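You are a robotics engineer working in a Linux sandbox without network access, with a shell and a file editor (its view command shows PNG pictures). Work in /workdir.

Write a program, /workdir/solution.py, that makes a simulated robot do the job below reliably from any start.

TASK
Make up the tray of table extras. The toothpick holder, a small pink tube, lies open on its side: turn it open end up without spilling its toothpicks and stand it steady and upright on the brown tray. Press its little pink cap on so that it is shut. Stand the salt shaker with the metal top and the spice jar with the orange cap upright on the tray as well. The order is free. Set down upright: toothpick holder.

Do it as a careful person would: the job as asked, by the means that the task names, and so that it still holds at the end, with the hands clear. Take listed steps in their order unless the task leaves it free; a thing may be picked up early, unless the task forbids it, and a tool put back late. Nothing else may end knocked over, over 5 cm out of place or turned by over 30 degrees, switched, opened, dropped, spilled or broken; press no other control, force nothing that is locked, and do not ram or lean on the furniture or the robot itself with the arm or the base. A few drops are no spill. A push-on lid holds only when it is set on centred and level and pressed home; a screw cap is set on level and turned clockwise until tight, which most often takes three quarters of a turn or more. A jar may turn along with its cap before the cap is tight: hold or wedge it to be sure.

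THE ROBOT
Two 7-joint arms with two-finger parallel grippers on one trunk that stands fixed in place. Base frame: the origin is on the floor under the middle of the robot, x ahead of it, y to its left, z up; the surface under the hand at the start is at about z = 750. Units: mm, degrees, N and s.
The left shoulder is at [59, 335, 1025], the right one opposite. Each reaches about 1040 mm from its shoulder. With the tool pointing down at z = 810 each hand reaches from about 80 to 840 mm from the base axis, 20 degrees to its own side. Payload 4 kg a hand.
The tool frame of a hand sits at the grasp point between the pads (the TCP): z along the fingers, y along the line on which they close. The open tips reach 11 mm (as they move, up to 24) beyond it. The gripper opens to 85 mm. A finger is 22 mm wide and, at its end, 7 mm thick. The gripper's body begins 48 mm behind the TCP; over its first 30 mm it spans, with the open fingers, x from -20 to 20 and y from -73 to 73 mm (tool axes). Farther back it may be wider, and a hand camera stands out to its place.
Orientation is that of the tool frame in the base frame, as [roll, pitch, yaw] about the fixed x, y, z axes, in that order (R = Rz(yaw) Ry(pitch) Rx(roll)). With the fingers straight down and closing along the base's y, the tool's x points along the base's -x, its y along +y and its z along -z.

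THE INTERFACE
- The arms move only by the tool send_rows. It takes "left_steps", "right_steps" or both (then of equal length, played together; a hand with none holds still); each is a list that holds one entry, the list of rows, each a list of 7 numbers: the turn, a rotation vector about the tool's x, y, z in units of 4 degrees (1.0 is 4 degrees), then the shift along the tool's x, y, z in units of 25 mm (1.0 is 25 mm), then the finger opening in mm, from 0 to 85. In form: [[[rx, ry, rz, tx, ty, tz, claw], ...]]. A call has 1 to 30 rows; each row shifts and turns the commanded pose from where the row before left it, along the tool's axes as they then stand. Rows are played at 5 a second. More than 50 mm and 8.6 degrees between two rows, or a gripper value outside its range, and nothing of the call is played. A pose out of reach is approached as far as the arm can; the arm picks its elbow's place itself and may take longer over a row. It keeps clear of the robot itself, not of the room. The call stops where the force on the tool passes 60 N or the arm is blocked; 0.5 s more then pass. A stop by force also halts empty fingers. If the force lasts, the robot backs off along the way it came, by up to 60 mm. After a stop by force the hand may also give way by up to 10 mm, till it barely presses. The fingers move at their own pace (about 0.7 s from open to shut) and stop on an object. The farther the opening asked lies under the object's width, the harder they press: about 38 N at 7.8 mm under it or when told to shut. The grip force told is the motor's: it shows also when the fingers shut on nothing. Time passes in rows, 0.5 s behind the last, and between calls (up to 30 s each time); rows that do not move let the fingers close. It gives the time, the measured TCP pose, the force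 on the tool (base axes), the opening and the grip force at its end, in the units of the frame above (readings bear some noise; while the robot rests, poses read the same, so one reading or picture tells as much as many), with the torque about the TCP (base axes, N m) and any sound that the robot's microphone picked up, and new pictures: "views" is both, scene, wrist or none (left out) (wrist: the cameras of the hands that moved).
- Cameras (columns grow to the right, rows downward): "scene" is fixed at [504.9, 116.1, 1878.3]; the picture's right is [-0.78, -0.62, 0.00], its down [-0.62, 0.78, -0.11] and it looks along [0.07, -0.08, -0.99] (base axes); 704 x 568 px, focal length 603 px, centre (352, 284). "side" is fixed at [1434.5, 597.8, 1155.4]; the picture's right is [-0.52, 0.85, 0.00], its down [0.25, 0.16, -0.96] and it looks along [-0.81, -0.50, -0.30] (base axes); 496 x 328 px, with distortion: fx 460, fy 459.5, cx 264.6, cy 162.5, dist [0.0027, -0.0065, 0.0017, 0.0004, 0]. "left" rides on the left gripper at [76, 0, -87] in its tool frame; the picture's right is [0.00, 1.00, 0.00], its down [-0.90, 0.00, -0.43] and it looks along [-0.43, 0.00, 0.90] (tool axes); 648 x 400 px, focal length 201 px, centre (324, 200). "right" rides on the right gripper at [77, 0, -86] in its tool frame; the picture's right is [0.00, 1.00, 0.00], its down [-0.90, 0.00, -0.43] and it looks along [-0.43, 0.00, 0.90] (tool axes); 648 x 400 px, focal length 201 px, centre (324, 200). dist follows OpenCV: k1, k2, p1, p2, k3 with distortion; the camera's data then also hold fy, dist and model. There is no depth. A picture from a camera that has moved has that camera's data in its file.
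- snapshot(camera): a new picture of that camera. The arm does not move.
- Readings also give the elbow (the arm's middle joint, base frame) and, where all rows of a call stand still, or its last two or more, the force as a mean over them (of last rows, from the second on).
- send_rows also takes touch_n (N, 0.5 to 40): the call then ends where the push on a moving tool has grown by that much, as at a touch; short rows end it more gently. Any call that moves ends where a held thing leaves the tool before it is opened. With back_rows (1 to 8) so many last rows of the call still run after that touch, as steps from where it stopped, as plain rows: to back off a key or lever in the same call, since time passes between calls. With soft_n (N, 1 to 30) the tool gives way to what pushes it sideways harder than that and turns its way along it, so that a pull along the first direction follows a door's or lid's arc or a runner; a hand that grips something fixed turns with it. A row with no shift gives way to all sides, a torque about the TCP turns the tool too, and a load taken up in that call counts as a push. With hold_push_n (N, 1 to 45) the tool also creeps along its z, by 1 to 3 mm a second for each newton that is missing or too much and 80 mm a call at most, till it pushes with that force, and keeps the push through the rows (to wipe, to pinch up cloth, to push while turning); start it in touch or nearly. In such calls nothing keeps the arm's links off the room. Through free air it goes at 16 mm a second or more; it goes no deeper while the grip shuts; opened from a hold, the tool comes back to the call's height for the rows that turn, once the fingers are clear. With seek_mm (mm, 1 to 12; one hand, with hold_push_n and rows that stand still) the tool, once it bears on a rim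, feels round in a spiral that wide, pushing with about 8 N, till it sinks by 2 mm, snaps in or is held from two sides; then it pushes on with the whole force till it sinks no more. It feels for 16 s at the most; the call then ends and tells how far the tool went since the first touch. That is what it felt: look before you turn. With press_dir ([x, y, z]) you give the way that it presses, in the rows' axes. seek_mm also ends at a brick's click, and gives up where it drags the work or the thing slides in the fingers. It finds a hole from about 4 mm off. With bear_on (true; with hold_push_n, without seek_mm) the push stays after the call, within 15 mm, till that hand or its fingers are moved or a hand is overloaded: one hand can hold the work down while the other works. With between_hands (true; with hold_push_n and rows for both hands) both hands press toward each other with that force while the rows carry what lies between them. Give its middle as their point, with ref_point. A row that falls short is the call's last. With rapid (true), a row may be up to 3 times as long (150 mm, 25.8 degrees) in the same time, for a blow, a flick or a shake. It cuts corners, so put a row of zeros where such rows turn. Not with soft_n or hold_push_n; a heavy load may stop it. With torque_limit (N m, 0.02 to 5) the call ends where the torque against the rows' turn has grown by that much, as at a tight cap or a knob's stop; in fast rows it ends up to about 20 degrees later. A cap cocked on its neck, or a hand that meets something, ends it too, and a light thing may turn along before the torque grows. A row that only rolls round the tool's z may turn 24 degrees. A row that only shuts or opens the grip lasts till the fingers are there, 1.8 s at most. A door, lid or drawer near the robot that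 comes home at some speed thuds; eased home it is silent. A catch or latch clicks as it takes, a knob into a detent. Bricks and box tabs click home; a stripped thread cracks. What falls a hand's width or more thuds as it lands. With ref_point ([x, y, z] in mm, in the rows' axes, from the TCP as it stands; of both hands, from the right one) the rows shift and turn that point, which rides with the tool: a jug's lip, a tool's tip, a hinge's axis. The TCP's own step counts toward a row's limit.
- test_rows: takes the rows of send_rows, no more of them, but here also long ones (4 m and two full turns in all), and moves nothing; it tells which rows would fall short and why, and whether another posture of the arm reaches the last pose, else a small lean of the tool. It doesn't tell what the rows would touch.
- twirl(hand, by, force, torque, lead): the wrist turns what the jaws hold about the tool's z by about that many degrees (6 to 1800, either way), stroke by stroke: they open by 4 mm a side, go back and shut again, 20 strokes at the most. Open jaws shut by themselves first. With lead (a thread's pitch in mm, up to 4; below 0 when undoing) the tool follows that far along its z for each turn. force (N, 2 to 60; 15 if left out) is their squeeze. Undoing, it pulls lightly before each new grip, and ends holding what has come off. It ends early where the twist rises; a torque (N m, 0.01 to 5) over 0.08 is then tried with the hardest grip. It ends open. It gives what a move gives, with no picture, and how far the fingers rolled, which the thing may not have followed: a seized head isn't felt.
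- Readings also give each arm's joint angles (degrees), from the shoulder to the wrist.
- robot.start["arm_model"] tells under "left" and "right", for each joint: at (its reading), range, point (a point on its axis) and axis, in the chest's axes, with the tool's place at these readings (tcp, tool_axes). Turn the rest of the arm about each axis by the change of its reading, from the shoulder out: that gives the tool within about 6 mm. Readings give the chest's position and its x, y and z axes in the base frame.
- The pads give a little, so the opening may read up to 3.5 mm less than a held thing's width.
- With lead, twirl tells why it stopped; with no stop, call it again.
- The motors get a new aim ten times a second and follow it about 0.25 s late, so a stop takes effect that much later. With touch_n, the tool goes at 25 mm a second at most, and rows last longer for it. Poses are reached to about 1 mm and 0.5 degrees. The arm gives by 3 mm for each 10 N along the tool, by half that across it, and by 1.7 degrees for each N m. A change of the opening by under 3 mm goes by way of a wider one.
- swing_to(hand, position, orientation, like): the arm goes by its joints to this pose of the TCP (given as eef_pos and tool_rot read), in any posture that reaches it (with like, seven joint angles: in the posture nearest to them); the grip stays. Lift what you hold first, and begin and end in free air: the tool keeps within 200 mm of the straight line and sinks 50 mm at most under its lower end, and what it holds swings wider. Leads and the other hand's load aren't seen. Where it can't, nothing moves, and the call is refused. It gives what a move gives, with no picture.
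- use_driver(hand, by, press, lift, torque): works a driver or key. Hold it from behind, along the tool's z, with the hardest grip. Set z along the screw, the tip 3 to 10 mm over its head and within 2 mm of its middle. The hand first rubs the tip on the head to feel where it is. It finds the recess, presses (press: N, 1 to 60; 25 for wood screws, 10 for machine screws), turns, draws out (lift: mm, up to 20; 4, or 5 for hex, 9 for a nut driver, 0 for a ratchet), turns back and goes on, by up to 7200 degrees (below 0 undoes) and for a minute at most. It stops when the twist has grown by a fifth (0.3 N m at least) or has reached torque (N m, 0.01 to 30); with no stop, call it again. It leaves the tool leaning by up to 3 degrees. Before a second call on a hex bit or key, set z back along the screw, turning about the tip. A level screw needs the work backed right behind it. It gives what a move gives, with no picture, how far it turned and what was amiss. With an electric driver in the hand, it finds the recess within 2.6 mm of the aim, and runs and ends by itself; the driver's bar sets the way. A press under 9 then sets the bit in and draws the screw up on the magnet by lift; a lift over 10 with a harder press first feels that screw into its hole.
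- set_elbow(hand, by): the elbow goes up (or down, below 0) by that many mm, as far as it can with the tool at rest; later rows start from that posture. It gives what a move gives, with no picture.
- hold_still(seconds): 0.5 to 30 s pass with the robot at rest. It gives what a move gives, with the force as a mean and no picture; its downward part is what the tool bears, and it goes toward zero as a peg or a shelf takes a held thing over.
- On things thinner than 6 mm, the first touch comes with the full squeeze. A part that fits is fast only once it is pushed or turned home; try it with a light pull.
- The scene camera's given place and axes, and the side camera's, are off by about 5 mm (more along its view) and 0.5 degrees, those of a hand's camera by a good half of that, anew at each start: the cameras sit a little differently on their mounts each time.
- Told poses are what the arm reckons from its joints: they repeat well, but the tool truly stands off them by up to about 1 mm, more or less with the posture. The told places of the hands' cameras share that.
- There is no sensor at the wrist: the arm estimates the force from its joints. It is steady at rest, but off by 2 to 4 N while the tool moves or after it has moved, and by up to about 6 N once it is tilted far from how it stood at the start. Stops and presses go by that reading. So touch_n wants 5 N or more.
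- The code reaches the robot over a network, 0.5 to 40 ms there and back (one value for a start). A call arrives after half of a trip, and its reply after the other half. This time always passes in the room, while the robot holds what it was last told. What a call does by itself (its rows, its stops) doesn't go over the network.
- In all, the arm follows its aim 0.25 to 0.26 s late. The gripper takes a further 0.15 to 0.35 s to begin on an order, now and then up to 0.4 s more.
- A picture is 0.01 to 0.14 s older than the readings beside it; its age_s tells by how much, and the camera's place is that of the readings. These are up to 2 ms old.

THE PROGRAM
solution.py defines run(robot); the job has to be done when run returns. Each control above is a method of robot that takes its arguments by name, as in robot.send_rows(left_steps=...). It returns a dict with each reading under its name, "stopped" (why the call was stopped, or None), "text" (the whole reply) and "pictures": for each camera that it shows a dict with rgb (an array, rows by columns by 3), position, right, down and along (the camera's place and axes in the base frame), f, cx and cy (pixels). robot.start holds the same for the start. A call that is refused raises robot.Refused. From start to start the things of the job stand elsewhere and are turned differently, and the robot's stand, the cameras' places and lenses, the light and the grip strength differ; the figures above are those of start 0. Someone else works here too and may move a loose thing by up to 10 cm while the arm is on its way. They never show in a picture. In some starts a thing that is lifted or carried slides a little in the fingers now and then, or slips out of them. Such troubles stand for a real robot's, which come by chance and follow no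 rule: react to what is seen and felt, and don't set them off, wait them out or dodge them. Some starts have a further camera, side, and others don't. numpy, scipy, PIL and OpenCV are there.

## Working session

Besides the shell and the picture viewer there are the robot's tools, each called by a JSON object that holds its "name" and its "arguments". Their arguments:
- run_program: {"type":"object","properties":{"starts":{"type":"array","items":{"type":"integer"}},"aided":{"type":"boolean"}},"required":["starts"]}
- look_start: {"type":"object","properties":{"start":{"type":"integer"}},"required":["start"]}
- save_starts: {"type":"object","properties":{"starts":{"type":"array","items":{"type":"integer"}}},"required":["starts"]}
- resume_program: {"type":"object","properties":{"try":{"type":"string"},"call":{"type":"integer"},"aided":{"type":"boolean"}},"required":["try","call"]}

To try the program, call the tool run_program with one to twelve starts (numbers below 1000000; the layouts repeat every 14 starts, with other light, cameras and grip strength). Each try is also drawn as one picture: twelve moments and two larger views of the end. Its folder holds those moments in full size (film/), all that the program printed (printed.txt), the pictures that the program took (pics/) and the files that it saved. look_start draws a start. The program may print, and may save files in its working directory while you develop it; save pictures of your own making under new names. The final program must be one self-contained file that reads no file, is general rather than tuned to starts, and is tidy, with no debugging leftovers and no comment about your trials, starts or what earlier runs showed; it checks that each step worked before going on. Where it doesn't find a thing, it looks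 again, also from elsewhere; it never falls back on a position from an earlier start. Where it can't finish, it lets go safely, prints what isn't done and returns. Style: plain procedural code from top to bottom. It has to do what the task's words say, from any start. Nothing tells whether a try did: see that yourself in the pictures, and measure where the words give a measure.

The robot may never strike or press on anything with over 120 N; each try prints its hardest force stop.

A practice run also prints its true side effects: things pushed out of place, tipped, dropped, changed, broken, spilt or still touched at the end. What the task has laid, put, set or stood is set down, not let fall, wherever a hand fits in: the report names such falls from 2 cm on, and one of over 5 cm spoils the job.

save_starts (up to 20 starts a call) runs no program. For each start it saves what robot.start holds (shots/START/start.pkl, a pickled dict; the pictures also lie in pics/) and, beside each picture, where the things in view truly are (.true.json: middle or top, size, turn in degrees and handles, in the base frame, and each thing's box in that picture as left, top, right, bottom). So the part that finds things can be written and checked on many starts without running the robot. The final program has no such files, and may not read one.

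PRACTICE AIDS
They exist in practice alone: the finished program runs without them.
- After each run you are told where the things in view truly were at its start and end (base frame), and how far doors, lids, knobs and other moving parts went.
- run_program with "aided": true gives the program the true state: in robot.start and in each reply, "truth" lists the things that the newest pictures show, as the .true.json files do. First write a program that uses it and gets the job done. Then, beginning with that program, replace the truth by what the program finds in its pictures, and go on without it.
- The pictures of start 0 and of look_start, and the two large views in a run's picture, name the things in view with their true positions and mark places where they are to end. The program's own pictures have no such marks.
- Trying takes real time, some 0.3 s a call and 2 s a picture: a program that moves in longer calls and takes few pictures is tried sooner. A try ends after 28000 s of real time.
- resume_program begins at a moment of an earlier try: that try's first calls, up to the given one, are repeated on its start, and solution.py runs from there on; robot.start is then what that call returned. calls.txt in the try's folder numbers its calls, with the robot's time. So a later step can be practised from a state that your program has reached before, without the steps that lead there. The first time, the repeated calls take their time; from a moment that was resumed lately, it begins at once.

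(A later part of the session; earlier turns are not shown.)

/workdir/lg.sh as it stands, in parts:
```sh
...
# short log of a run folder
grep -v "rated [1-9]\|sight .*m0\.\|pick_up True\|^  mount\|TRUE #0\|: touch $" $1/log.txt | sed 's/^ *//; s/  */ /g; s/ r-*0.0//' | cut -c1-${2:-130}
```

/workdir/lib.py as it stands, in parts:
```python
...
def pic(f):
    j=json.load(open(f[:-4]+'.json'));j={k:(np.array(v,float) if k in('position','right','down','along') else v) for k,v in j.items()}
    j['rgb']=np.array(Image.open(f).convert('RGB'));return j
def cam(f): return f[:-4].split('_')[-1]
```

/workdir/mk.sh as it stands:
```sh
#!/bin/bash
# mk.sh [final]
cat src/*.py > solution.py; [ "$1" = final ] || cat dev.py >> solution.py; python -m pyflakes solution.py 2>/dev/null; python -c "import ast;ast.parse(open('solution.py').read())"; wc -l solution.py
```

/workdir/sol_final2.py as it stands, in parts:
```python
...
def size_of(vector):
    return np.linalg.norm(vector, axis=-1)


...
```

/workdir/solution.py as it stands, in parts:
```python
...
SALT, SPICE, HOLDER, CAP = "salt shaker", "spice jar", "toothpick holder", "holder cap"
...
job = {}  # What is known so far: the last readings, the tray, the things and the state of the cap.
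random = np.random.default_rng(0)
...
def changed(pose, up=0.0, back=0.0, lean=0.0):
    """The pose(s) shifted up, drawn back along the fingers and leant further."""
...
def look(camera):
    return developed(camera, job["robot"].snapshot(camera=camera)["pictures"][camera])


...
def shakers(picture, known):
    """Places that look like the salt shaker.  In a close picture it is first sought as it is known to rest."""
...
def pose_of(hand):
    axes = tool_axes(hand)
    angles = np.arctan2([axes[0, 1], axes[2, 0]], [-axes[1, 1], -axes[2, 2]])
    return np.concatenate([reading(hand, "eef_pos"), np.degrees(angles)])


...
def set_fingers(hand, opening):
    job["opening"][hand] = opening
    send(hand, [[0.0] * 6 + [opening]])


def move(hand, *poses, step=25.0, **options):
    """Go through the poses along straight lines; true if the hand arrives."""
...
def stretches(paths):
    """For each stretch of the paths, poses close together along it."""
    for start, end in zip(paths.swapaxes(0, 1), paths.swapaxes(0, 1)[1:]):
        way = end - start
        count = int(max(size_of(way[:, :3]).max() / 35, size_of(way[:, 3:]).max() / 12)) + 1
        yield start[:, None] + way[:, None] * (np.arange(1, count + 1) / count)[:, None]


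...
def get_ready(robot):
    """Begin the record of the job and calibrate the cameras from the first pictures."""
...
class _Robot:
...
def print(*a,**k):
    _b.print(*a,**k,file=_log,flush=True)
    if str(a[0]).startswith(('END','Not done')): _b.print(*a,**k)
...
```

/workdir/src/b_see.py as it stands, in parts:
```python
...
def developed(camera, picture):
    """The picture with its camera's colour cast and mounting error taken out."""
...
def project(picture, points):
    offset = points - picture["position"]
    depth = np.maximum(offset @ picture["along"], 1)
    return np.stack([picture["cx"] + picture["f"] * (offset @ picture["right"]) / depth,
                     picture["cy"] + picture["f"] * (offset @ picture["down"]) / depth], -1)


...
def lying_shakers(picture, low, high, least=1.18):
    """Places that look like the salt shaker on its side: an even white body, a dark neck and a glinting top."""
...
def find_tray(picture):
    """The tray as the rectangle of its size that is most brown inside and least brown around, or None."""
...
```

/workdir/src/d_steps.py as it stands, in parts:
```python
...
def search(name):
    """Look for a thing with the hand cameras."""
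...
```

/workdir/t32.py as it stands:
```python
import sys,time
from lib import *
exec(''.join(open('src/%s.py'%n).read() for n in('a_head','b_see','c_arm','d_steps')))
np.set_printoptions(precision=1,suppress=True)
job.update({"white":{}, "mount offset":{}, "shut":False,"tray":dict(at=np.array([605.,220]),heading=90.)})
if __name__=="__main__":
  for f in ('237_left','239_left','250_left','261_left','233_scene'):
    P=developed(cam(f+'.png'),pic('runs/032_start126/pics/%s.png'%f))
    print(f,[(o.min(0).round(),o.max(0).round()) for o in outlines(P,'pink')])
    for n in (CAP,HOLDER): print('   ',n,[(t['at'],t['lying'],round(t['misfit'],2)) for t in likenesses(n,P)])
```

```bash
cd /workdir; cp -r src src_v7; cat x7.py; echo ------; cat x8.py; echo -----
```

```text
_pc=press_cap;_done=[];_rng=np.random.default_rng()
def press_cap(hand,path):
    if _done: return _pc(hand,path)
    _done.append(1)
    carry_along(hand,path[1:5])
    gh=25.;clear=at_height(path[4],TRAY_FLOOR+CAP_SEAT+gh+16)
    aim=clear.copy();d=_rng.uniform(14,20)*toward(clear[3]+_rng.choice([0,180])+_rng.uniform(-30,30));aim[:2]=job["things"][HOLDER]["at"]+d
    print('DROP',d)
    move(hand,clear,aim);move(hand,changed(aim,up=-6));set_fingers(hand,60.);job['now']=job['robot'].hold_still(seconds=1.5)
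    move(hand,at_height(aim,HOVER));look(hand);set_fingers(hand,0.)
    return False
------

_lg=let_go;_flag=[]
def let_go(name,hand):
    if _flag and holds(hand):
        p=changed(pose_of(hand),up=17);move(hand,p)
        g=np.array([inside_tray(p[:2]+e)-inside_tray(p[:2]) for e in np.eye(2)])
        p[:2]-=g*(inside_tray(p)-(30 if name!=HOLDER else 27));move(hand,p,step=5);_flag.clear()
    _lg(name,hand)
_adv=advance;_seen=set()
def advance(name):
    thing=job["things"].get(name)
    if name not in _seen and thing and thing["lying"] and name!=CAP:
        s=tray_spots(40000,58);s=s[inside_tray(s)<64]
        g=np.stack([inside_tray(s+e)-inside_tray(s) for e in np.eye(2)],-1)
        _flag.append(1)
        r=carry(name,s,wrap(bearing(g)+90-thing["heading"],180),np.zeros(len(s)))
        if not _flag: _seen.add(name);print('WEDGED',name)
        _flag.clear();job["things"].pop(name,0)
        return True
    return _adv(name)
-----
```

```bash
cd /workdir
cat > x9.py <<'E'

_ca=carry_along;_rl=relocate;_cur=[None];_done=set();_rng=np.random.default_rng()
def relocate(name,*a):
    _cur[0]=name if name in (SALT,SPICE) and name not in _done and not job['things'][name]['lying'] else None
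    try: return _rl(name,*a)
    finally: _cur[0]=None
def carry_along(hand,poses):
    if not _cur[0]: return _ca(hand,poses)
    P=np.concatenate(list(stretches(np.array(poses)[None])),1)[0]
    k=_rng.integers(2,len(P)+1)
    if not _ca(hand,list(P[:k])): return False
    _done.add(_cur[0]);p=P[k-1]
    move(hand,changed(p,lean=-40 if p[4]>15 else 40,up=-8));set_fingers(hand,65.);print('TOPPLE',_cur[0],pose_of(hand))
    return False
E
./mk.sh; cat x9.py >> solution.py
```

```text
1412 solution.py
```

{"name": "run_program", "arguments": {"starts": [154,155,156,157,158,159,160,161], "aided": true}}

```text
start 154: the program ran to its end; ended at 602 s after 268 calls; force stops 0; side effects: none; picture: runs/051_start154/film.png
truly, at the start (base frame, mm): toothpick holder middle [479.0, -161.0, 764.0], turned -45.0 degrees; canteen tray middle [606.0, 224.0, 761.0], turned 90.0 degrees; salt shaker middle [888.0, -100.0, 794.0], turned -84.0 degrees; spice jar middle [1013.0, 260.0, 800.0], turned 6.0 degrees; holder cap middle [660.0, -140.0, 755.0], turned -90.0 degrees; curry plate middle [496.0, -317.0, 764.0], turned -50.0 degrees; jug lid middle [682.0, -402.0, 970.0], turned 28.0 degrees; water jug middle [660.0, -414.0, 859.0], turned 28.0 degrees; tumbler middle [730.0, 495.0, 796.0], turned -90.0 degrees; chicken scrap middle [830.0, -232.0, 765.0], turned -117.0 degrees; chicken bone middle [845.0, -239.0, 766.0], turned -142.0 degrees; yoghurt plate middle [496.0, -505.0, 764.0], turned -15.0 degrees; chicken scrap middle [851.0, -259.0, 767.0], turned -70.0 degrees; teaspoon middle [695.0, 630.0, 757.0], turned -84.0 degrees; flatbread piece middle [865.0, -242.0, 758.0]; mug middle [865.0, 475.0, 797.0], turned 110.0 degrees
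truly, at the end (base frame, mm): toothpick holder middle [541.0, 104.0, 785.0], turned -111.0 degrees; canteen tray middle [606.0, 224.0, 761.0], turned 90.0 degrees; salt shaker middle [661.0, 356.0, 798.0], turned -18.0 degrees; spice jar middle [520.0, 342.0, 804.0], turned 71.0 degrees
END #268 t602 cpu 79 True misses 0

start 155: the program ran to its end; ended at 1034 s after 365 calls; force stops 0; side effects: salt tipped; salt shaker was let fall 3 cm into its place; picture: runs/051_start155/film.png
truly, at the start (base frame, mm): toothpick holder middle [429.0, -161.0, 764.0], turned -45.0 degrees; canteen tray middle [539.0, 73.0, 761.0], turned 5.0 degrees; salt shaker middle [930.0, 147.0, 794.0], turned 25.0 degrees; spice jar middle [941.0, -89.0, 800.0], turned -154.0 degrees; jug lid middle [632.0, -402.0, 970.0], turned 28.0 degrees; water jug middle [610.0, -414.0, 859.0], turned 28.0 degrees; curry plate middle [446.0, -317.0, 764.0], turned -50.0 degrees; holder cap middle [610.0, -140.0, 755.0], turned -90.0 degrees; jug lid middle [701.0, -570.0, 997.0], turned 2.0 degrees; yoghurt plate middle [446.0, -505.0, 764.0], turned -15.0 degrees; chicken scrap middle [780.0, -232.0, 765.0], turned -117.0 degrees; tumbler middle [680.0, 495.0, 796.0], turned -90.0 degrees; chicken bone middle [795.0, -239.0, 766.0], turned -142.0 degrees; chicken scrap middle [801.0, -259.0, 767.0], turned -70.0 degrees; water jug middle [679.0, -571.0, 869.0], turned 2.0 degrees
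truly, at the end (base frame, mm): toothpick holder middle [557.0, 30.0, 785.0], turned -132.0 degrees; canteen tray middle [539.0, 73.0, 761.0], turned 5.0 degrees; salt shaker middle [815.0, 161.0, 769.0], turned 85.0 degrees; spice jar middle [512.0, 160.0, 804.0], turned -99.0 degrees; yoghurt plate middle [446.0, -505.0, 764.0], turned -15.0 degrees
Not done: the salt shaker is not upright on the tray.
END #365 t1034 cpu 240 True misses 0

start 156: the program ran to its end; ended at 643 s after 289 calls; force stops 0; side effects: none; picture: runs/051_start156/film.png
truly, at the start (base frame, mm): toothpick holder middle [429.0, -161.0, 764.0], turned -45.0 degrees; canteen tray middle [505.0, 202.0, 761.0], turned 82.0 degrees; salt shaker middle [781.0, 38.0, 794.0], turned 65.0 degrees; spice jar middle [940.0, 239.0, 800.0], turned -173.0 degrees; holder cap middle [610.0, -140.0, 755.0], turned -90.0 degrees; jug lid middle [632.0, -402.0, 970.0], turned 28.0 degrees; tumbler middle [680.0, 495.0, 796.0], turned -90.0 degrees; curry plate middle [446.0, -317.0, 764.0], turned -50.0 degrees; water jug middle [610.0, -414.0, 859.0], turned 28.0 degrees; chicken scrap middle [780.0, -232.0, 765.0], turned -117.0 degrees; mug middle [815.0, 475.0, 797.0], turned 110.0 degrees; chicken bone middle [795.0, -239.0, 766.0], turned -142.0 degrees; chicken scrap middle [801.0, -259.0, 767.0], turned -70.0 degrees; teaspoon middle [645.0, 630.0, 757.0], turned -84.0 degrees; flatbread piece middle [815.0, -242.0, 758.0]; chicken scrap middle [822.0, -245.0, 765.0], turned -105.0 degrees
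truly, at the end (base frame, mm): toothpick holder middle [489.0, 72.0, 785.0], turned -41.0 degrees; canteen tray middle [505.0, 202.0, 761.0], turned 82.0 degrees; salt shaker middle [539.0, 337.0, 798.0], turned -4.0 degrees; spice jar middle [557.0, 192.0, 804.0], turned -62.0 degrees
END #289 t643 cpu 91 True misses 0

start 157: the program ran to its end; ended at 1639 s after 628 calls; force stops 0; side effects: salt tipped; salt was dropped, not set down; salt shaker was let fall 5 cm into its place; picture: runs/051_start157/film.png
truly, at the start (base frame, mm): toothpick holder middle [379.0, -161.0, 764.0], turned -45.0 degrees; canteen tray middle [520.0, 170.0, 761.0], turned -90.0 degrees; salt shaker middle [890.0, 122.0, 794.0], turned -30.0 degrees; spice jar middle [815.0, 247.0, 800.0], turned 166.0 degrees; holder cap middle [560.0, -140.0, 755.0], turned -90.0 degrees; jug lid middle [582.0, -402.0, 970.0], turned 28.0 degrees; water jug middle [560.0, -414.0, 859.0], turned 28.0 degrees; chicken scrap middle [730.0, -232.0, 765.0], turned -117.0 degrees; curry plate middle [396.0, -317.0, 764.0], turned -50.0 degrees; chicken bone middle [745.0, -239.0, 766.0], turned -142.0 degrees; chicken scrap middle [751.0, -259.0, 767.0], turned -70.0 degrees; flatbread piece middle [765.0, -242.0, 758.0]; chicken scrap middle [772.0, -245.0, 765.0], turned -105.0 degrees; bread plate middle [775.0, -255.0, 764.0], turned -80.0 degrees; lid middle [815.0, 247.0, 844.0], turned 166.0 degrees; serving spoon middle [817.0, -257.0, 780.0], turned -125.0 degrees
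truly, at the end (base frame, mm): toothpick holder middle [491.0, 71.0, 785.0], turned -124.0 degrees; canteen tray middle [520.0, 170.0, 761.0], turned -90.0 degrees; salt shaker middle [845.0, 139.0, 769.0], turned -111.0 degrees; spice jar middle [519.0, 293.0, 804.0], turned -140.0 degrees; yoghurt plate middle [396.0, -505.0, 764.0], turned -15.0 degrees; jug lid middle [582.0, -402.0, 970.0], turned 28.0 degrees
Not done: the salt shaker is not upright on the tray.
END #628 t1638 cpu 433 True misses 1

start 158: the program ran to its end; ended at 723 s after 314 calls; force stops 0; side effects: none; picture: runs/051_start158/film.png
truly, at the start (base frame, mm): toothpick holder middle [429.0, -111.0, 764.0], turned -45.0 degrees; canteen tray middle [561.0, 242.0, 761.0], turned 86.0 degrees; salt shaker middle [683.0, -51.0, 794.0], turned 166.0 degrees; spice jar middle [891.0, 43.0, 800.0], turned -180.0 degrees; jug lid middle [632.0, -352.0, 970.0], turned 28.0 degrees; water jug middle [610.0, -364.0, 859.0], turned 28.0 degrees; curry plate middle [446.0, -267.0, 764.0], turned -50.0 degrees; holder cap middle [610.0, -90.0, 755.0], turned -90.0 degrees; chicken scrap middle [780.0, -182.0, 765.0], turned -117.0 degrees; chicken bone middle [795.0, -189.0, 766.0], turned -142.0 degrees; yoghurt plate middle [446.0, -455.0, 764.0], turned -15.0 degrees; chicken scrap middle [801.0, -209.0, 767.0], turned -70.0 degrees; jug lid middle [701.0, -520.0, 997.0], turned 2.0 degrees; flatbread piece middle [815.0, -192.0, 758.0]; chicken scrap middle [822.0, -195.0, 765.0], turned -105.0 degrees; bread plate middle [825.0, -205.0, 764.0], turned -80.0 degrees
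truly, at the end (base frame, mm): toothpick holder middle [465.0, 115.0, 785.0], turned -104.0 degrees; canteen tray middle [561.0, 242.0, 761.0], turned 86.0 degrees; salt shaker middle [519.0, 387.0, 798.0], turned 169.0 degrees; spice jar middle [617.0, 316.0, 804.0], turned -91.0 degrees
END #314 t723 cpu 114 True misses 0

start 159: the program ran to its end; ended at 533 s after 229 calls; force stops 0; side effects: none; picture: runs/051_start159/film.png
truly, at the start (base frame, mm): toothpick holder middle [429.0, -211.0, 764.0], turned -45.0 degrees; canteen tray middle [570.0, 120.0, 761.0], turned -90.0 degrees; salt shaker middle [663.0, -133.0, 794.0], turned -175.0 degrees; spice jar middle [890.0, 190.0, 800.0], turned 168.0 degrees; jug lid middle [632.0, -452.0, 970.0], turned 28.0 degrees; curry plate middle [446.0, -367.0, 764.0], turned -50.0 degrees; holder cap middle [610.0, -190.0, 755.0], turned -90.0 degrees; tumbler middle [680.0, 445.0, 796.0], turned -90.0 degrees; water jug middle [610.0, -464.0, 859.0], turned 28.0 degrees; lid middle [890.0, 190.0, 844.0], turned 168.0 degrees; mug middle [815.0, 425.0, 797.0], turned 110.0 degrees
truly, at the end (base frame, mm): toothpick holder middle [526.0, 1.0, 785.0], turned -114.0 degrees; canteen tray middle [570.0, 120.0, 761.0], turned -90.0 degrees; salt shaker middle [653.0, -47.0, 798.0], turned -155.0 degrees; spice jar middle [581.0, 258.0, 804.0], turned 125.0 degrees; yoghurt plate middle [446.0, -555.0, 764.0], turned -15.0 degrees
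END #229 t533 cpu 83 True misses 0

start 160: the program ran to its end; ended at 1058 s after 376 calls; force stops 0; side effects: salt tipped; picture: runs/051_start160/film.png
truly, at the start (base frame, mm): toothpick holder middle [379.0, -161.0, 764.0], turned -45.0 degrees; canteen tray middle [460.0, 189.0, 761.0], turned -177.0 degrees; salt shaker middle [797.0, 11.0, 794.0], turned -166.0 degrees; spice jar middle [850.0, 229.0, 800.0], turned 72.0 degrees; jug lid middle [582.0, -402.0, 970.0], turned 28.0 degrees; holder cap middle [560.0, -140.0, 755.0], turned -90.0 degrees; water jug middle [560.0, -414.0, 859.0], turned 28.0 degrees; curry plate middle [396.0, -317.0, 764.0], turned -50.0 degrees; chicken scrap middle [730.0, -232.0, 765.0], turned -117.0 degrees; chicken bone middle [745.0, -239.0, 766.0], turned -142.0 degrees; chicken scrap middle [751.0, -259.0, 767.0], turned -70.0 degrees; flatbread piece middle [765.0, -242.0, 758.0]; chicken scrap middle [772.0, -245.0, 765.0], turned -105.0 degrees; bread plate middle [775.0, -255.0, 764.0], turned -80.0 degrees; lid middle [850.0, 229.0, 844.0], turned 72.0 degrees; tumbler middle [630.0, 495.0, 796.0], turned -90.0 degrees
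truly, at the end (base frame, mm): toothpick holder middle [452.0, 126.0, 785.0], turned 158.0 degrees; canteen tray middle [460.0, 189.0, 761.0], turned -177.0 degrees; salt shaker middle [754.0, 179.0, 769.0], turned -39.0 degrees; spice jar middle [547.0, 264.0, 804.0], turned 99.0 degrees; yoghurt plate middle [396.0, -505.0, 764.0], turned -15.0 degrees; jug lid middle [582.0, -402.0, 970.0], turned 28.0 degrees
Not done: the salt shaker is not upright on the tray.
END #376 t1058 cpu 234 True misses 0

start 161: the program ran to its end; ended at 1211 s after 526 calls; force stops 0; side effects: tray was pushed out of place; salt was dropped, not set down; salt shaker was let fall 5 cm into its place; picture: runs/051_start161/film.png
truly, at the start (base frame, mm): toothpick holder middle [821.0, 111.0, 764.0], turned 135.0 degrees; canteen tray middle [704.0, -191.0, 761.0], turned 6.0 degrees; salt shaker middle [214.0, 102.0, 794.0], turned -143.0 degrees; spice jar middle [327.0, -37.0, 800.0], turned 64.0 degrees; serving spoon middle [383.0, 207.0, 780.0], turned 56.0 degrees; chicken bone middle [455.0, 189.0, 766.0], turned 38.0 degrees; chicken scrap middle [428.0, 195.0, 765.0], turned 75.0 degrees; chicken scrap middle [449.0, 209.0, 767.0], turned 110.0 degrees; chicken scrap middle [470.0, 182.0, 765.0], turned 63.0 degrees; bread plate middle [425.0, 205.0, 764.0], turned 100.0 degrees; flatbread piece middle [435.0, 192.0, 758.0]; lid middle [327.0, -37.0, 844.0], turned 64.0 degrees; jug lid middle [617.0, 353.0, 970.0], turned -152.0 degrees; water jug middle [640.0, 364.0, 859.0], turned -152.0 degrees; mug middle [435.0, -525.0, 797.0], turned -70.0 degrees; holder cap middle [640.0, 90.0, 755.0], turned 90.0 degrees
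truly, at the end (base frame, mm): toothpick holder middle [702.0, -315.0, 768.0], turned -29.0 degrees; canteen tray middle [831.0, -265.0, 761.0], turned -5.0 degrees; salt shaker middle [925.0, -295.0, 798.0], turned 133.0 degrees; spice jar middle [689.0, -199.0, 804.0], turned -177.0 degrees; jug lid middle [549.0, 520.0, 997.0], turned -178.0 degrees; small bowl middle [288.0, -515.0, 781.0], turned 90.0 degrees; tub lid middle [275.0, 600.0, 754.0], turned 98.0 degrees; tumbler middle [265.0, -400.0, 796.0], turned 90.0 degrees; mug middle [435.0, -525.0, 797.0], turned -70.0 degrees; chicken piece middle [343.0, 416.0, 776.0], turned 152.0 degrees; food tub middle [351.0, 395.0, 788.0], turned 129.0 degrees; chicken piece middle [342.0, 378.0, 777.0], turned 130.0 degrees; potato piece middle [373.0, 397.0, 777.0], turned 52.0 degrees; underplate middle [348.0, 391.0, 764.0], turned 110.0 degrees
Not done: the toothpick holder is not upright on the tray.
Not done: the holder cap is not pressed on.
END #526 t1211 cpu 157 False misses 0
```

```bash
cd /workdir; for s in 155 160; do echo == $s; grep -v "sight .*m0\.[0-3]\|pick_up True\|^  mount\|TRUE #0\|: touch $\|rated" runs/051_start$s/log.txt | sed 's/^ *//; s/  */ /g; s/ r-*0.0//' | grep -i "salt\|search\|FAILED" | cut -c1-90 | head -22; done
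```

```text
== 155
#9 t25 ADVANCE salt [931. 149.5] h0 m0.21
INHAND #17 salt [ 0.3 -0.3 -0.5] tilt 0 w 39.2 at [930. 148. 794.]
TRUE #24 t64 salt 815 161 769 93 y 85.0
TOPPLE salt shaker [769.3 165.4 820.5 -18.8 7.1]
#30 t74 ADVANCE salt [652. 556.] h0 m0.26
#35 t96 sight salt None
#39 t104 ADVANCE salt [652. 556.] h0 m0.25
#43 t125 sight salt [664.5 577.5] h0 m0.54
#47 t134 ADVANCE salt [664.5 577.5] h0 m0.54
#52 t159 sight salt None
#56 t169 ADVANCE salt [652. 557.5] h0 m0.30
#60 t194 sight salt [658.5 586.5] h0 m0.52
#63 t199 ADVANCE salt [658.5 586.5] h0 m0.52
#68 t227 sight salt [647. 597.5] h0 m0.44
#70 t230 sight salt None
#74 t239 ADVANCE salt [652. 556.] h0 m0.29
#78 t264 sight salt None
#81 t271 ADVANCE salt [652. 557.5] h0 m0.28
#86 t296 sight salt None
#90 t306 ADVANCE salt [652. 557.5] h0 m0.28
#95 t332 sight salt None
#99 t340 ADVANCE salt [652. 557.5] h0 m0.28
== 160
#9 t27 ADVANCE salt [800.5 5.5] h0 m0.01
INHAND #18 salt [-0.3 -0.2 1. ] tilt 0 w 39.9 at [797. 11. 794.]
INHAND #19 salt [-9.4 0.2 26.9] tilt 3 w 36.5 at [781. 39. 800.]
#27 t78 ADVANCE salt [785.5 32.5] h0 m0.04
INHAND #36 salt [0.9 0.3 0.5] tilt 0 w 39.9 at [782. 36. 794.]
TRUE #41 t116 salt 695 155 813 18 y -131.0
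TRUE #42 t117 salt 752 189 769 93 y 87.0
#48 t128 ADVANCE salt [599.5 536.5] h0 m0.42
#53 t156 sight salt [594. 580.5] h0 m0.44
#57 t166 ADVANCE salt [594. 580.5] h0 m0.44
#62 t192 sight salt [594.5 594.5] h0 m0.54
#64 t195 sight salt None
#68 t204 ADVANCE salt [599.5 536.5] h0 m0.41
#73 t231 sight salt [603. 552.] h0 m0.52
#75 t234 sight salt [609.5 549.5] h0 m0.54
#82 t249 ADVANCE salt [599.5 536.5] h0 m0.41
#87 t274 sight salt None
#91 t283 ADVANCE salt [599.5 536.5] h0 m0.42
#95 t306 sight salt [612. 567.] h0 m0.43
#98 t311 ADVANCE salt [612. 567.] h0 m0.43
#104 t342 sight salt [591.5 581. ] h0 m0.41
#106 t344 sight salt [581.5 589. ] h0 m0.43
```

```bash
cd /workdir; for s in 157; do echo == $s; grep -v "pick_up True\|^  mount\|TRUE #0\|: touch $\|rated" runs/051_start$s/log.txt | sed 's/^ *//; s/  */ /g; s/ r-*0.0//' | grep -i "salt\|search\|FAILED\|pick_up" | cut -c1-90 | head -30; done
```

```text
== 157
#86 t200 ADVANCE salt [892. 119.5] h0 m0.05
#90 t228 sight salt [888. 120.] h0 m0.16
#92 t230 sight salt [888.5 120.5] h0 m0.17
INHAND #94 salt [ 0.2 -0.1 0.5] tilt 0 w 39.6 at [889. 120. 794.]
TRUE #99 t242 salt 845 139 769 93 y -111.0
TOPPLE salt shaker [801.4 143.3 821.1 -6.6 7. ]
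#106 t255 ADVANCE salt None
#106 t255 SEARCH salt shaker
#146 t377 sight salt [589.5 576. ] h0 m0.50
#146 t377 pick_up False [553.4 526.9 895.5 75.8 18.9] w 65.1
#151 t386 ADVANCE salt [589.5 576. ] h0 m0.50
#156 t412 sight salt None
#156 t412 pick_up False [589.3 575.6 894.7 19. 16. ] w 65.1
#160 t420 ADVANCE salt None
#160 t420 SEARCH salt shaker
#199 t528 sight salt [862.5 185. ] LYING h292 m0.55
#199 t528 pick_up False [840.5 136.9 894.9 -7.5 39.8] w 65.1
#204 t538 ADVANCE salt [862.5 185. ] LYING h292 m0.55
#210 t564 sight salt None
#210 t564 pick_up False [860.9 190.8 895. -67.7 48.8] w 65.1
#215 t574 ADVANCE salt None
#215 t574 SEARCH salt shaker
#250 t672 sight salt None
#250 t672 pick_up False [863.5 87. 894.4 58.8 55.7] w 65.1
#254 t681 ADVANCE salt None
#254 t681 SEARCH salt shaker
#295 t794 sight salt None
#295 t794 pick_up False [844.1 137.4 894.5 0.1 37.5] w 65.1
#300 t804 ADVANCE salt None
#300 t804 SEARCH salt shaker
```

```bash
cd /workdir; cat lib.py | head -30; grep -h "TRUE.*salt" runs/051_start154/log.txt | head; for s in 154 156 158 159 161; do echo $s $(grep -h "TRUE.*salt.* 9[0-9] y" runs/051_start$s/log.txt | head -3| cut -c12-); done; ls runs/051_start155/pics | head -12
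```

```text
import json,glob,numpy as np
from PIL import Image
def pic(f):
    j=json.load(open(f[:-4]+'.json'));j={k:(np.array(v,float) if k in('position','right','down','along') else v) for k,v in j.items()}
    j['rgb']=np.array(Image.open(f).convert('RGB'));return j
def cam(f): return f[:-4].split('_')[-1]
      TRUE #0 t0 salt 888 -100 794 0 y -84.0
      TRUE #22 t66 salt 860 -55 794 0 y -80.0
154
156 #34 t79 salt 623 311 773 93 y 58.0
158 #26 t69 salt 585 135 773 93 y 118.0 #52 t127 salt 519 392 773 93 y -178.0
159
161
000_left.json
000_left.png
000_right.json
000_right.png
000_scene.json
000_scene.png
000_side.json
000_side.png
013_scene.json
013_scene.png
019_left.json
019_left.png
```

```bash
cd /workdir; cat > t38.py <<'E'
from t32 import *
src=open('src/b_see.py').read()
cases=[(155,(815,161),2),(157,(845,139),None),(160,(752,189),3)]
W=Image.new('RGB',(1200,900))
f=lambda l:[(t['at'].round().tolist(),float(t['heading']),round(float(1.6-t['misfit']),2)) for t in sorted(l,key=lambda t:t['misfit'])[:4]]
for row,(s,at,_) in enumerate(cases):
    R='runs/051_start%d/pics/'%s;job['white']={};job['mount offset']={};job.pop('tray',0)
    for c in ('left','right','scene'): developed(c,pic(R+'000_%s.png'%c))
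    S=sorted(glob.glob(R+'*scene.png'))
    job['first scene']=developed('scene',pic(S[1]));job['tray']=find_tray(job['first scene'])
    P=developed('scene',pic(S[6 if s!=155 else 3]));at=np.array(at,float)
    print(s,f(lying_shakers(P,at-250,at+250,least=.3)))
    for k,Q in enumerate((job['first scene'],P)):
        u,v=project(Q,np.array([*at,770.]));W.paste(Image.fromarray(Q['rgb']).crop((int(u-50),int(v-50),int(u+50),int(v+50))).resize((300,300),Image.BICUBIC),(300*k,300*row))
    k=2
    for n in sorted(glob.glob(R+'*t.png'))[6:]:
        Q=developed(cam(n),pic(n));u,v=project(Q,np.array([*at,770.]))
        if 60<u<590 and 40<v<230 and size_of(Q['position'][:2]-at)<200:
            print('   ',n[-13:-4],'z%.0f'%Q['position'][2],f(lying_shakers(Q,at-160,at+160,least=.6))[:2])
            if k<4: W.paste(Image.fromarray(Q['rgb']).crop((int(u-75),int(v-75),int(u+75),int(v+75))).resize((300,300),Image.BICUBIC),(300*k,300*row));k+=1
W.save('v/m.png')
E
python t38.py
```

```text
155 [([815.0, 168.0], 172.5, 1.09), ([862.0, 164.0], 0.0, 0.71)]
157 [([838.0, 149.0], 172.5, 1.21), ([885.0, 146.0], 0.0, 0.74), ([862.0, 184.0], 82.5, 0.63), ([775.0, 172.0], 142.5, 0.38)]
    /145_left z1190 [([842.0, 142.0], 172.5, 0.98), ([890.0, 139.0], 0.0, 0.72)]
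    /206_left z1165 [([842.0, 136.0], 172.5, 1.0), ([860.0, 106.0], 67.5, 0.92)]
    /266_left z1159 [([842.0, 139.0], 172.5, 1.02), ([890.0, 136.0], 0.0, 0.72)]
    /308_left z1172 [([842.0, 142.0], 172.5, 0.83), ([702.0, 122.0], 52.5, 0.72)]
    /355_left z1180 [([845.0, 142.0], 172.5, 0.91), ([890.0, 132.0], 337.5, 0.74)]
    /400_left z1148 [([848.0, 144.0], 180.0, 0.97), ([895.0, 139.0], 0.0, 0.65)]
    /451_left z1148 [([850.0, 104.0], 52.5, 0.77), ([838.0, 142.0], 45.0, 0.76)]
    /484_left z1169 [([842.0, 142.0], 172.5, 1.07), ([892.0, 139.0], 0.0, 0.73)]
    /522_left z1172 [([842.0, 142.0], 180.0, 0.94)]
160 [([760.0, 192.0], 187.5, 1.08), ([802.0, 179.0], 337.5, 0.77), ([690.0, 174.0], 22.5, 0.47), ([832.0, 19.0], 255.0, 0.39)]
```

View /workdir/v/m.png

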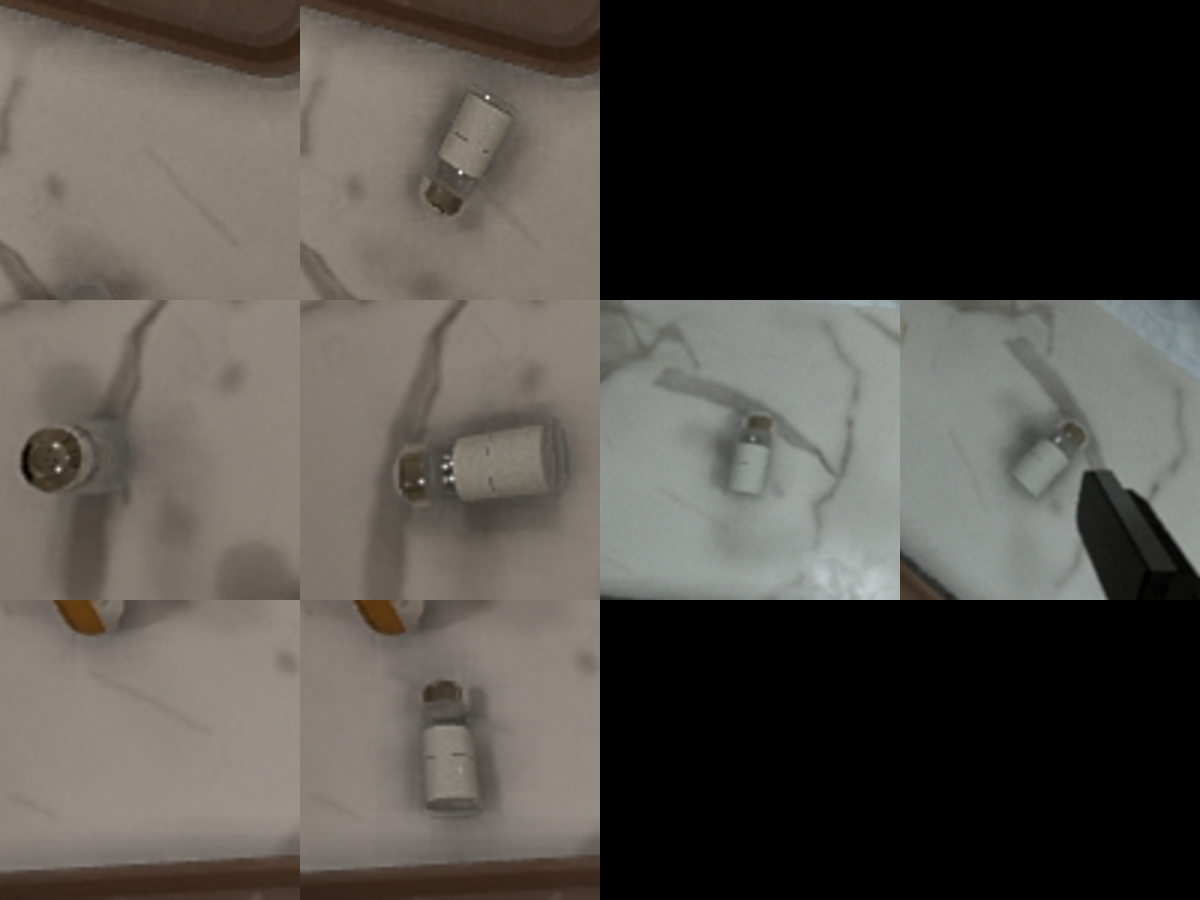

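```bash
cd /workdir; grep -v "sight .*m0\.[0-7]\|pick_up True\|^  mount\|TRUE #0\|: touch $\|rated" runs/051_start161/log.txt | sed 's/^ *//; s/  */ /g; s/ r-*0.0//' | cut -c1-120 | head -48; python - <<'E'
import glob,re,numpy as np
v=[]
for f in glob.glob('/workdir/runs/0[2-5]*/log.txt'):
    L=open(f).read().split('\n');last=[]
    for l in L:
        m=re.search(r'sight salt \[[^]]*\] h0 m(\S+)',l)
        if m: last.append(float(m[1]))
        if 'pick_up True' in l: v+=last[-2:]
        if 'pick_up' in l or 'ADVANCE' in l: last=[]
print(len(v),np.percentile(v,[50,90,97,99,100]))
E
```

```text
tray [ 700. -190.] h6 m0.92
#9 t24 ADVANCE salt [209.5 100. ] h0 m0.37
INHAND #18 salt [-0.3 -0.1 -0.1] tilt 0 w 40.0 at [214. 102. 794.]
#40 t78 send_rows r [ 813. -197.6 858.4] F [0.3, 1.2, -1.7] w 40.0 None ['right hand out of reach, approached as far as 
TRUE #42 t81 salt 802 -203 798 0 y 144.0
TOPPLE salt shaker [ 813.3 -197.7 858.9 23.4 8.3]
#49 t93 ADVANCE spice [324.7 -37.1] h25 m0.27
INHAND #58 spice [-7.3 -0.1 11.7] tilt 0 w 41.6 at [328. -37. 800.]
INHAND #59 spice [-19. 0.6 35.3] tilt 3 w 41.6 at [361. -43. 808.]
TRUE #63 t130 tray 711 -194 761 0 y 6.0
TRUE #63 t130 salt 809 -207 798 0 y 144.0
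INHAND #63 spice [-19.2 1.1 35.6] tilt 2 w 41.6 at [497. -56. 809.]
TRUE #64 t131 tray 736 -207 761 0 y 5.0
TRUE #64 t131 salt 834 -221 798 0 y 143.0
INHAND #64 spice [-20.1 0.9 34.9] tilt 3 w 41.6 at [530. -60. 807.]
TRUE #65 t132 tray 761 -220 761 0 y 3.0
TRUE #65 t132 salt 858 -237 798 0 y 142.0
INHAND #65 spice [-20.6 1.4 34.6] tilt 4 w 41.6 at [563. -63. 808.]
TRUE #66 t133 tray 787 -235 761 0 y 0.0
TRUE #66 t133 salt 883 -256 798 0 y 139.0
INHAND #66 spice [-21.1 1.5 34.3] tilt 4 w 41.6 at [598. -66. 807.]
TRUE #67 t134 tray 809 -250 761 0 y -2.0
TRUE #67 t134 salt 905 -275 798 0 y 136.0
INHAND #67 spice [-20.3 0.9 35. ] tilt 4 w 41.6 at [632. -71. 808.]
TRUE #68 t135 tray 831 -265 761 0 y -5.0
TRUE #68 t135 salt 925 -295 798 0 y 133.0
INHAND #68 spice [-20.4 1.2 34.1] tilt 5 w 41.6 at [668. -73. 808.]
#69 t137 send_rows l [668.1 -72.8 841.9] F [0.8, -1.8, -1.1] w 41.6 None ['left hand out of reach, approached as far as 
TRUE #70 t138 spice 721 3 772 90 y -106.0
TOPPLE spice jar [667.3 -73.4 842.5 -39.1 1. ]
TRUE #71 t139 holder 834 125 765 90 y -50.0
TRUE #71 t139 spice 750 105 772 90 y 74.0
#72 t140 send_rows l [665.7 -71.8 866.8] F [1.7, -0.2, -1.3] w 65.2 None ['left hand out of reach, approached as far as 
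TRUE #72 t140 holder 844 133 764 90 y 124.0
TRUE #72 t140 spice 767 162 771 90 y -106.0
#73 t142 MOVE SHORT [665.7 -71.6 866.8 -39. 1.4] want [666.6 -72.8 895. -39.1 1. ] q [ 34.2 76.7 39.8 2.3 -39.7 100.2 6.
#74 t144 send_rows l [663.8 -70.2 887.6] F [0.6, -1.3, -0.3] w 65.2 None ['left hand out of reach, approached as far as 
#75 t145 MOVE SHORT [663.8 -70.2 887.5 -39. 1.8] want [ 531.4 18.2 1100. -39. 1.4] q [ 34.4 75.2 46.2 1.9 -45.8 101.7 6.
tray [ 830. -260.] h176 m0.92
#78 t151 ADVANCE spice [773.4 164.4] LYING h168 m1.21
#85 t174 sight spice [771.8 160.6] LYING h166 m1.56
TRUE #86 t178 spice 763 151 771 90 y -106.0
TRUE #87 t179 spice 765 156 772 90 y -106.0
TRUE #88 t181 holder 846 132 764 90 y 126.0
INHAND #88 spice [-5.9 0.8 12.1] tilt 90 w 42.0 at [768. 159. 771.]
#113 t217 ADVANCE spice [ 712.9 -205.9] LYING h105 m0.56
INHAND #122 spice [-4.8 0.4 6.5] tilt 90 w 41.6 at [ 709. -200. 775.]
#133 t269 ADVANCE spice [ 689. -199.2] LYING h108 m0.63
162 [0.14   0.27   0.37   0.4839 0.5   ]
```

View /workdir/runs/051_start161/film.png

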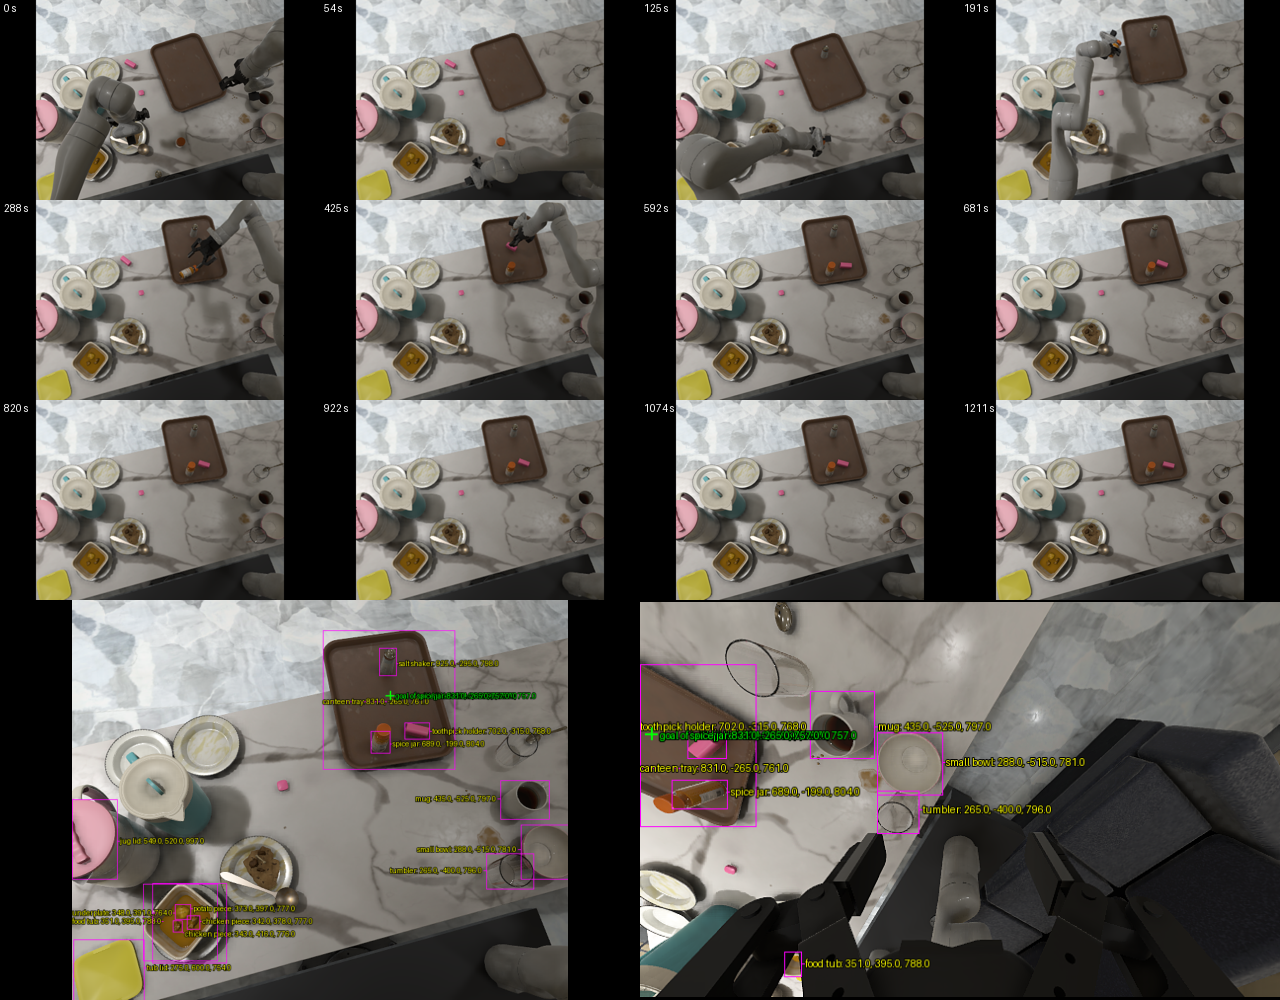

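```bash
cd /workdir
python - <<'E'
import glob,re,numpy as np
for f in sorted(glob.glob('/workdir/runs/0[2-5]*/log.txt')):
    last=None
    for l in open(f):
        m=re.search(r'INHAND #(\d+) (\w+) \[(.*?)\] tilt (\S+) w (\S+) at \[(.*?)\]',l)
        if m:
            cur=(int(m[1]),m[2],np.array(m[3].split(),float),m[4],float(m[5]),np.array(m[6].split(),float))
            if last and last[1]==cur[1] and np.linalg.norm(cur[2]-last[2])>7 and cur[1]!='cap':
                print(f[14:-8],cur[1],'+%d'%(cur[0]-last[0]),'d %.0f'%np.linalg.norm(cur[2]-last[2]),'tilt',last[3],cur[3],'dw %.1f'%(cur[4]-last[4]),'z',cur[5][2],end=' | ')
            last=cur
        elif 'ADVANCE' in l: last=None
E
```

```text
020_start10 salt +2 d 36 tilt 0 4 dw -4.0 z 796.0 | 020_start10 spice +1 d 36 tilt 0 1 dw -3.6 z 800.0 | 020_start12 salt +1 d 34 tilt 0 0 dw -5.4 z 794.0 | 020_start12 holder +1 d 7 tilt 90 74 dw 0.0 z 793.0 | 020_start13 salt +3 d 37 tilt 0 1 dw -4.7 z 794.0 | 020_start13 salt +2 d 36 tilt 0 0 dw -5.2 z 794.0 | 023_start12 spice +3 d 36 tilt 0 3 dw -3.1 z 801.0 | 023_start16 salt +1 d 36 tilt 0 21 dw -8.4 z 798.0 | 023_start20 salt +10 d 30 tilt 0 2 dw -6.6 z 799.0 | 023_start24 salt +15 d 32 tilt 0 0 dw -4.0 z 798.0 | 023_start24 spice +3 d 35 tilt 0 11 dw -2.7 z 802.0 | 024_start30 salt +3 d 39 tilt 0 3 dw -5.4 z 795.0 | 025_start31 salt +28 d 18 tilt 0 0 dw -0.4 z 798.0 | 025_start31 spice +13 d 15 tilt 0 0 dw -0.8 z 804.0 | 025_start33 salt +3 d 12 tilt 0 3 dw -1.7 z 814.0 | 025_start33 salt +14 d 14 tilt 3 0 dw 0.7 z 798.0 | 025_start33 spice +26 d 14 tilt 0 0 dw -0.5 z 804.0 | 025_start34 spice +25 d 17 tilt 1 0 dw 1.3 z 804.0 | 025_start36 salt +32 d 16 tilt 0 0 dw 0.0 z 798.0 | 025_start36 spice +32 d 19 tilt 0 0 dw -0.6 z 804.0 | 029_start100 spice +1 d 34 tilt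 1 0 dw -2.9 z 800.0 | 029_start100 spice +1 d 36 tilt 0 5 dw -2.4 z 801.0 | 029_start101 spice +3 d 35 tilt 1 4 dw -4.3 z 801.0 | 029_start108 salt +2 d 34 tilt 0 1 dw -5.6 z 794.0 | 029_start108 spice +2 d 33 tilt 1 3 dw -4.0 z 801.0 | 029_start108 spice +5 d 36 tilt 1 0 dw -4.0 z 800.0 | 029_start111 salt +6 d 31 tilt 0 0 dw -3.6 z 798.0 | 030_start112 spice +1 d 41 tilt 1 5 dw -2.4 z 801.0 | 030_start112 spice +2 d 41 tilt 0 0 dw -2.9 z 800.0 | 030_start112 spice +2 d 42 tilt 0 0 dw -2.9 z 800.0 | 030_start112 spice +2 d 35 tilt 1 5 dw -4.2 z 801.0 | 030_start112 spice +2 d 38 tilt 1 4 dw -3.3 z 801.0 | 030_start113 spice +4 d 36 tilt 0 5 dw -3.0 z 801.0 | 030_start120 salt +2 d 35 tilt 0 3 dw -3.6 z 795.0 | 032_start133 salt +2 d 42 tilt 1 11 dw -5.4 z 801.0 | 041_start140 salt +1 d 36 tilt 0 2 dw -4.2 z 795.0 | 041_start144 salt +11 d 29 tilt 0 0 dw -3.7 z 798.0 | 048_start2015 spice +6 d 36 tilt 0 0 dw -4.5 z 800.0 | 051_start159 salt +1 d 33 tilt 0 0 dw -7.2 z 802.0 | 051_start160 salt +1 d 27 tilt 0 3 dw -3.4 z 800.0 | 051_start161 spice +1 d 26 tilt 0 3 dw 0.0 z 808.0 | 
```

```bash
cd /workdir; cat > x10.py <<'E'

def run(robot):
    r=_Robot(robot);get_ready(r);hand='left';look(hand)
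    p=pose_of(hand);print(p)
    p=changed(p,up=34);move(hand,p,step=18);look(hand)
    for k in range(4):
        p=p+[33,-3,0,0,0];move(hand,p,step=18);look(hand)
    print('END')
E
./mk.sh; cat x10.py >> solution.py; sed -n 55,60p runs/051_start161/calls.txt
```

```text
1412 solution.py
55 120.3 s send_rows
56 120.3 s snapshot
57 123.3 s send_rows
58 125.1 s send_rows
59 126.2 s send_rows
60 127.1 s send_rows
```

{"name": "resume_program", "arguments": {"try": "051_start161", "call": 58, "aided": true}}

```text
start 161: the program ran to its end; ended at 134 s after 12 calls; force stops 0; side effects: spice is still touched; spice/cap is still touched; salt was dropped, not set down; salt shaker was let fall 5 cm into its place; picture: runs/052_start161/film.png
truly, at the start (base frame, mm): toothpick holder middle [821.0, 111.0, 764.0], turned 135.0 degrees; canteen tray middle [704.0, -191.0, 761.0], turned 6.0 degrees; salt shaker middle [214.0, 102.0, 794.0], turned -143.0 degrees; spice jar middle [327.0, -37.0, 800.0], turned 64.0 degrees; serving spoon middle [383.0, 207.0, 780.0], turned 56.0 degrees; chicken bone middle [455.0, 189.0, 766.0], turned 38.0 degrees; chicken scrap middle [428.0, 195.0, 765.0], turned 75.0 degrees; chicken scrap middle [449.0, 209.0, 767.0], turned 110.0 degrees; chicken scrap middle [470.0, 182.0, 765.0], turned 63.0 degrees; bread plate middle [425.0, 205.0, 764.0], turned 100.0 degrees; flatbread piece middle [435.0, 192.0, 758.0]; lid middle [327.0, -37.0, 844.0], turned 64.0 degrees; jug lid middle [617.0, 353.0, 970.0], turned -152.0 degrees; water jug middle [640.0, 364.0, 859.0], turned -152.0 degrees; mug middle [435.0, -525.0, 797.0], turned -70.0 degrees; holder cap middle [640.0, 90.0, 755.0], turned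 90.0 degrees
truly, at the end (base frame, mm): toothpick holder middle [821.0, 111.0, 764.0], turned 135.0 degrees; canteen tray middle [704.0, -191.0, 761.0], turned 6.0 degrees; salt shaker middle [802.0, -203.0, 798.0], turned 144.0 degrees; spice jar middle [460.0, -49.0, 834.0], turned 65.0 degrees; lid middle [460.0, -49.0, 879.0], turned 65.0 degrees; holder cap middle [640.0, 90.0, 755.0], turned 90.0 degrees; chicken scrap middle [470.0, 182.0, 765.0], turned 63.0 degrees; chicken bone middle [455.0, 189.0, 766.0], turned 38.0 degrees; flatbread piece middle [435.0, 192.0, 758.0]; serving spoon middle [383.0, 207.0, 780.0], turned 56.0 degrees; chicken scrap middle [428.0, 195.0, 765.0], turned 75.0 degrees; chicken scrap middle [449.0, 209.0, 767.0], turned 110.0 degrees; bread plate middle [425.0, 205.0, 764.0], turned 100.0 degrees; small bowl middle [288.0, -515.0, 781.0], turned 90.0 degrees; tumbler middle [265.0, -400.0, 796.0], turned 90.0 degrees; mug middle [435.0, -525.0, 797.0], turned -70.0 degrees
END
```

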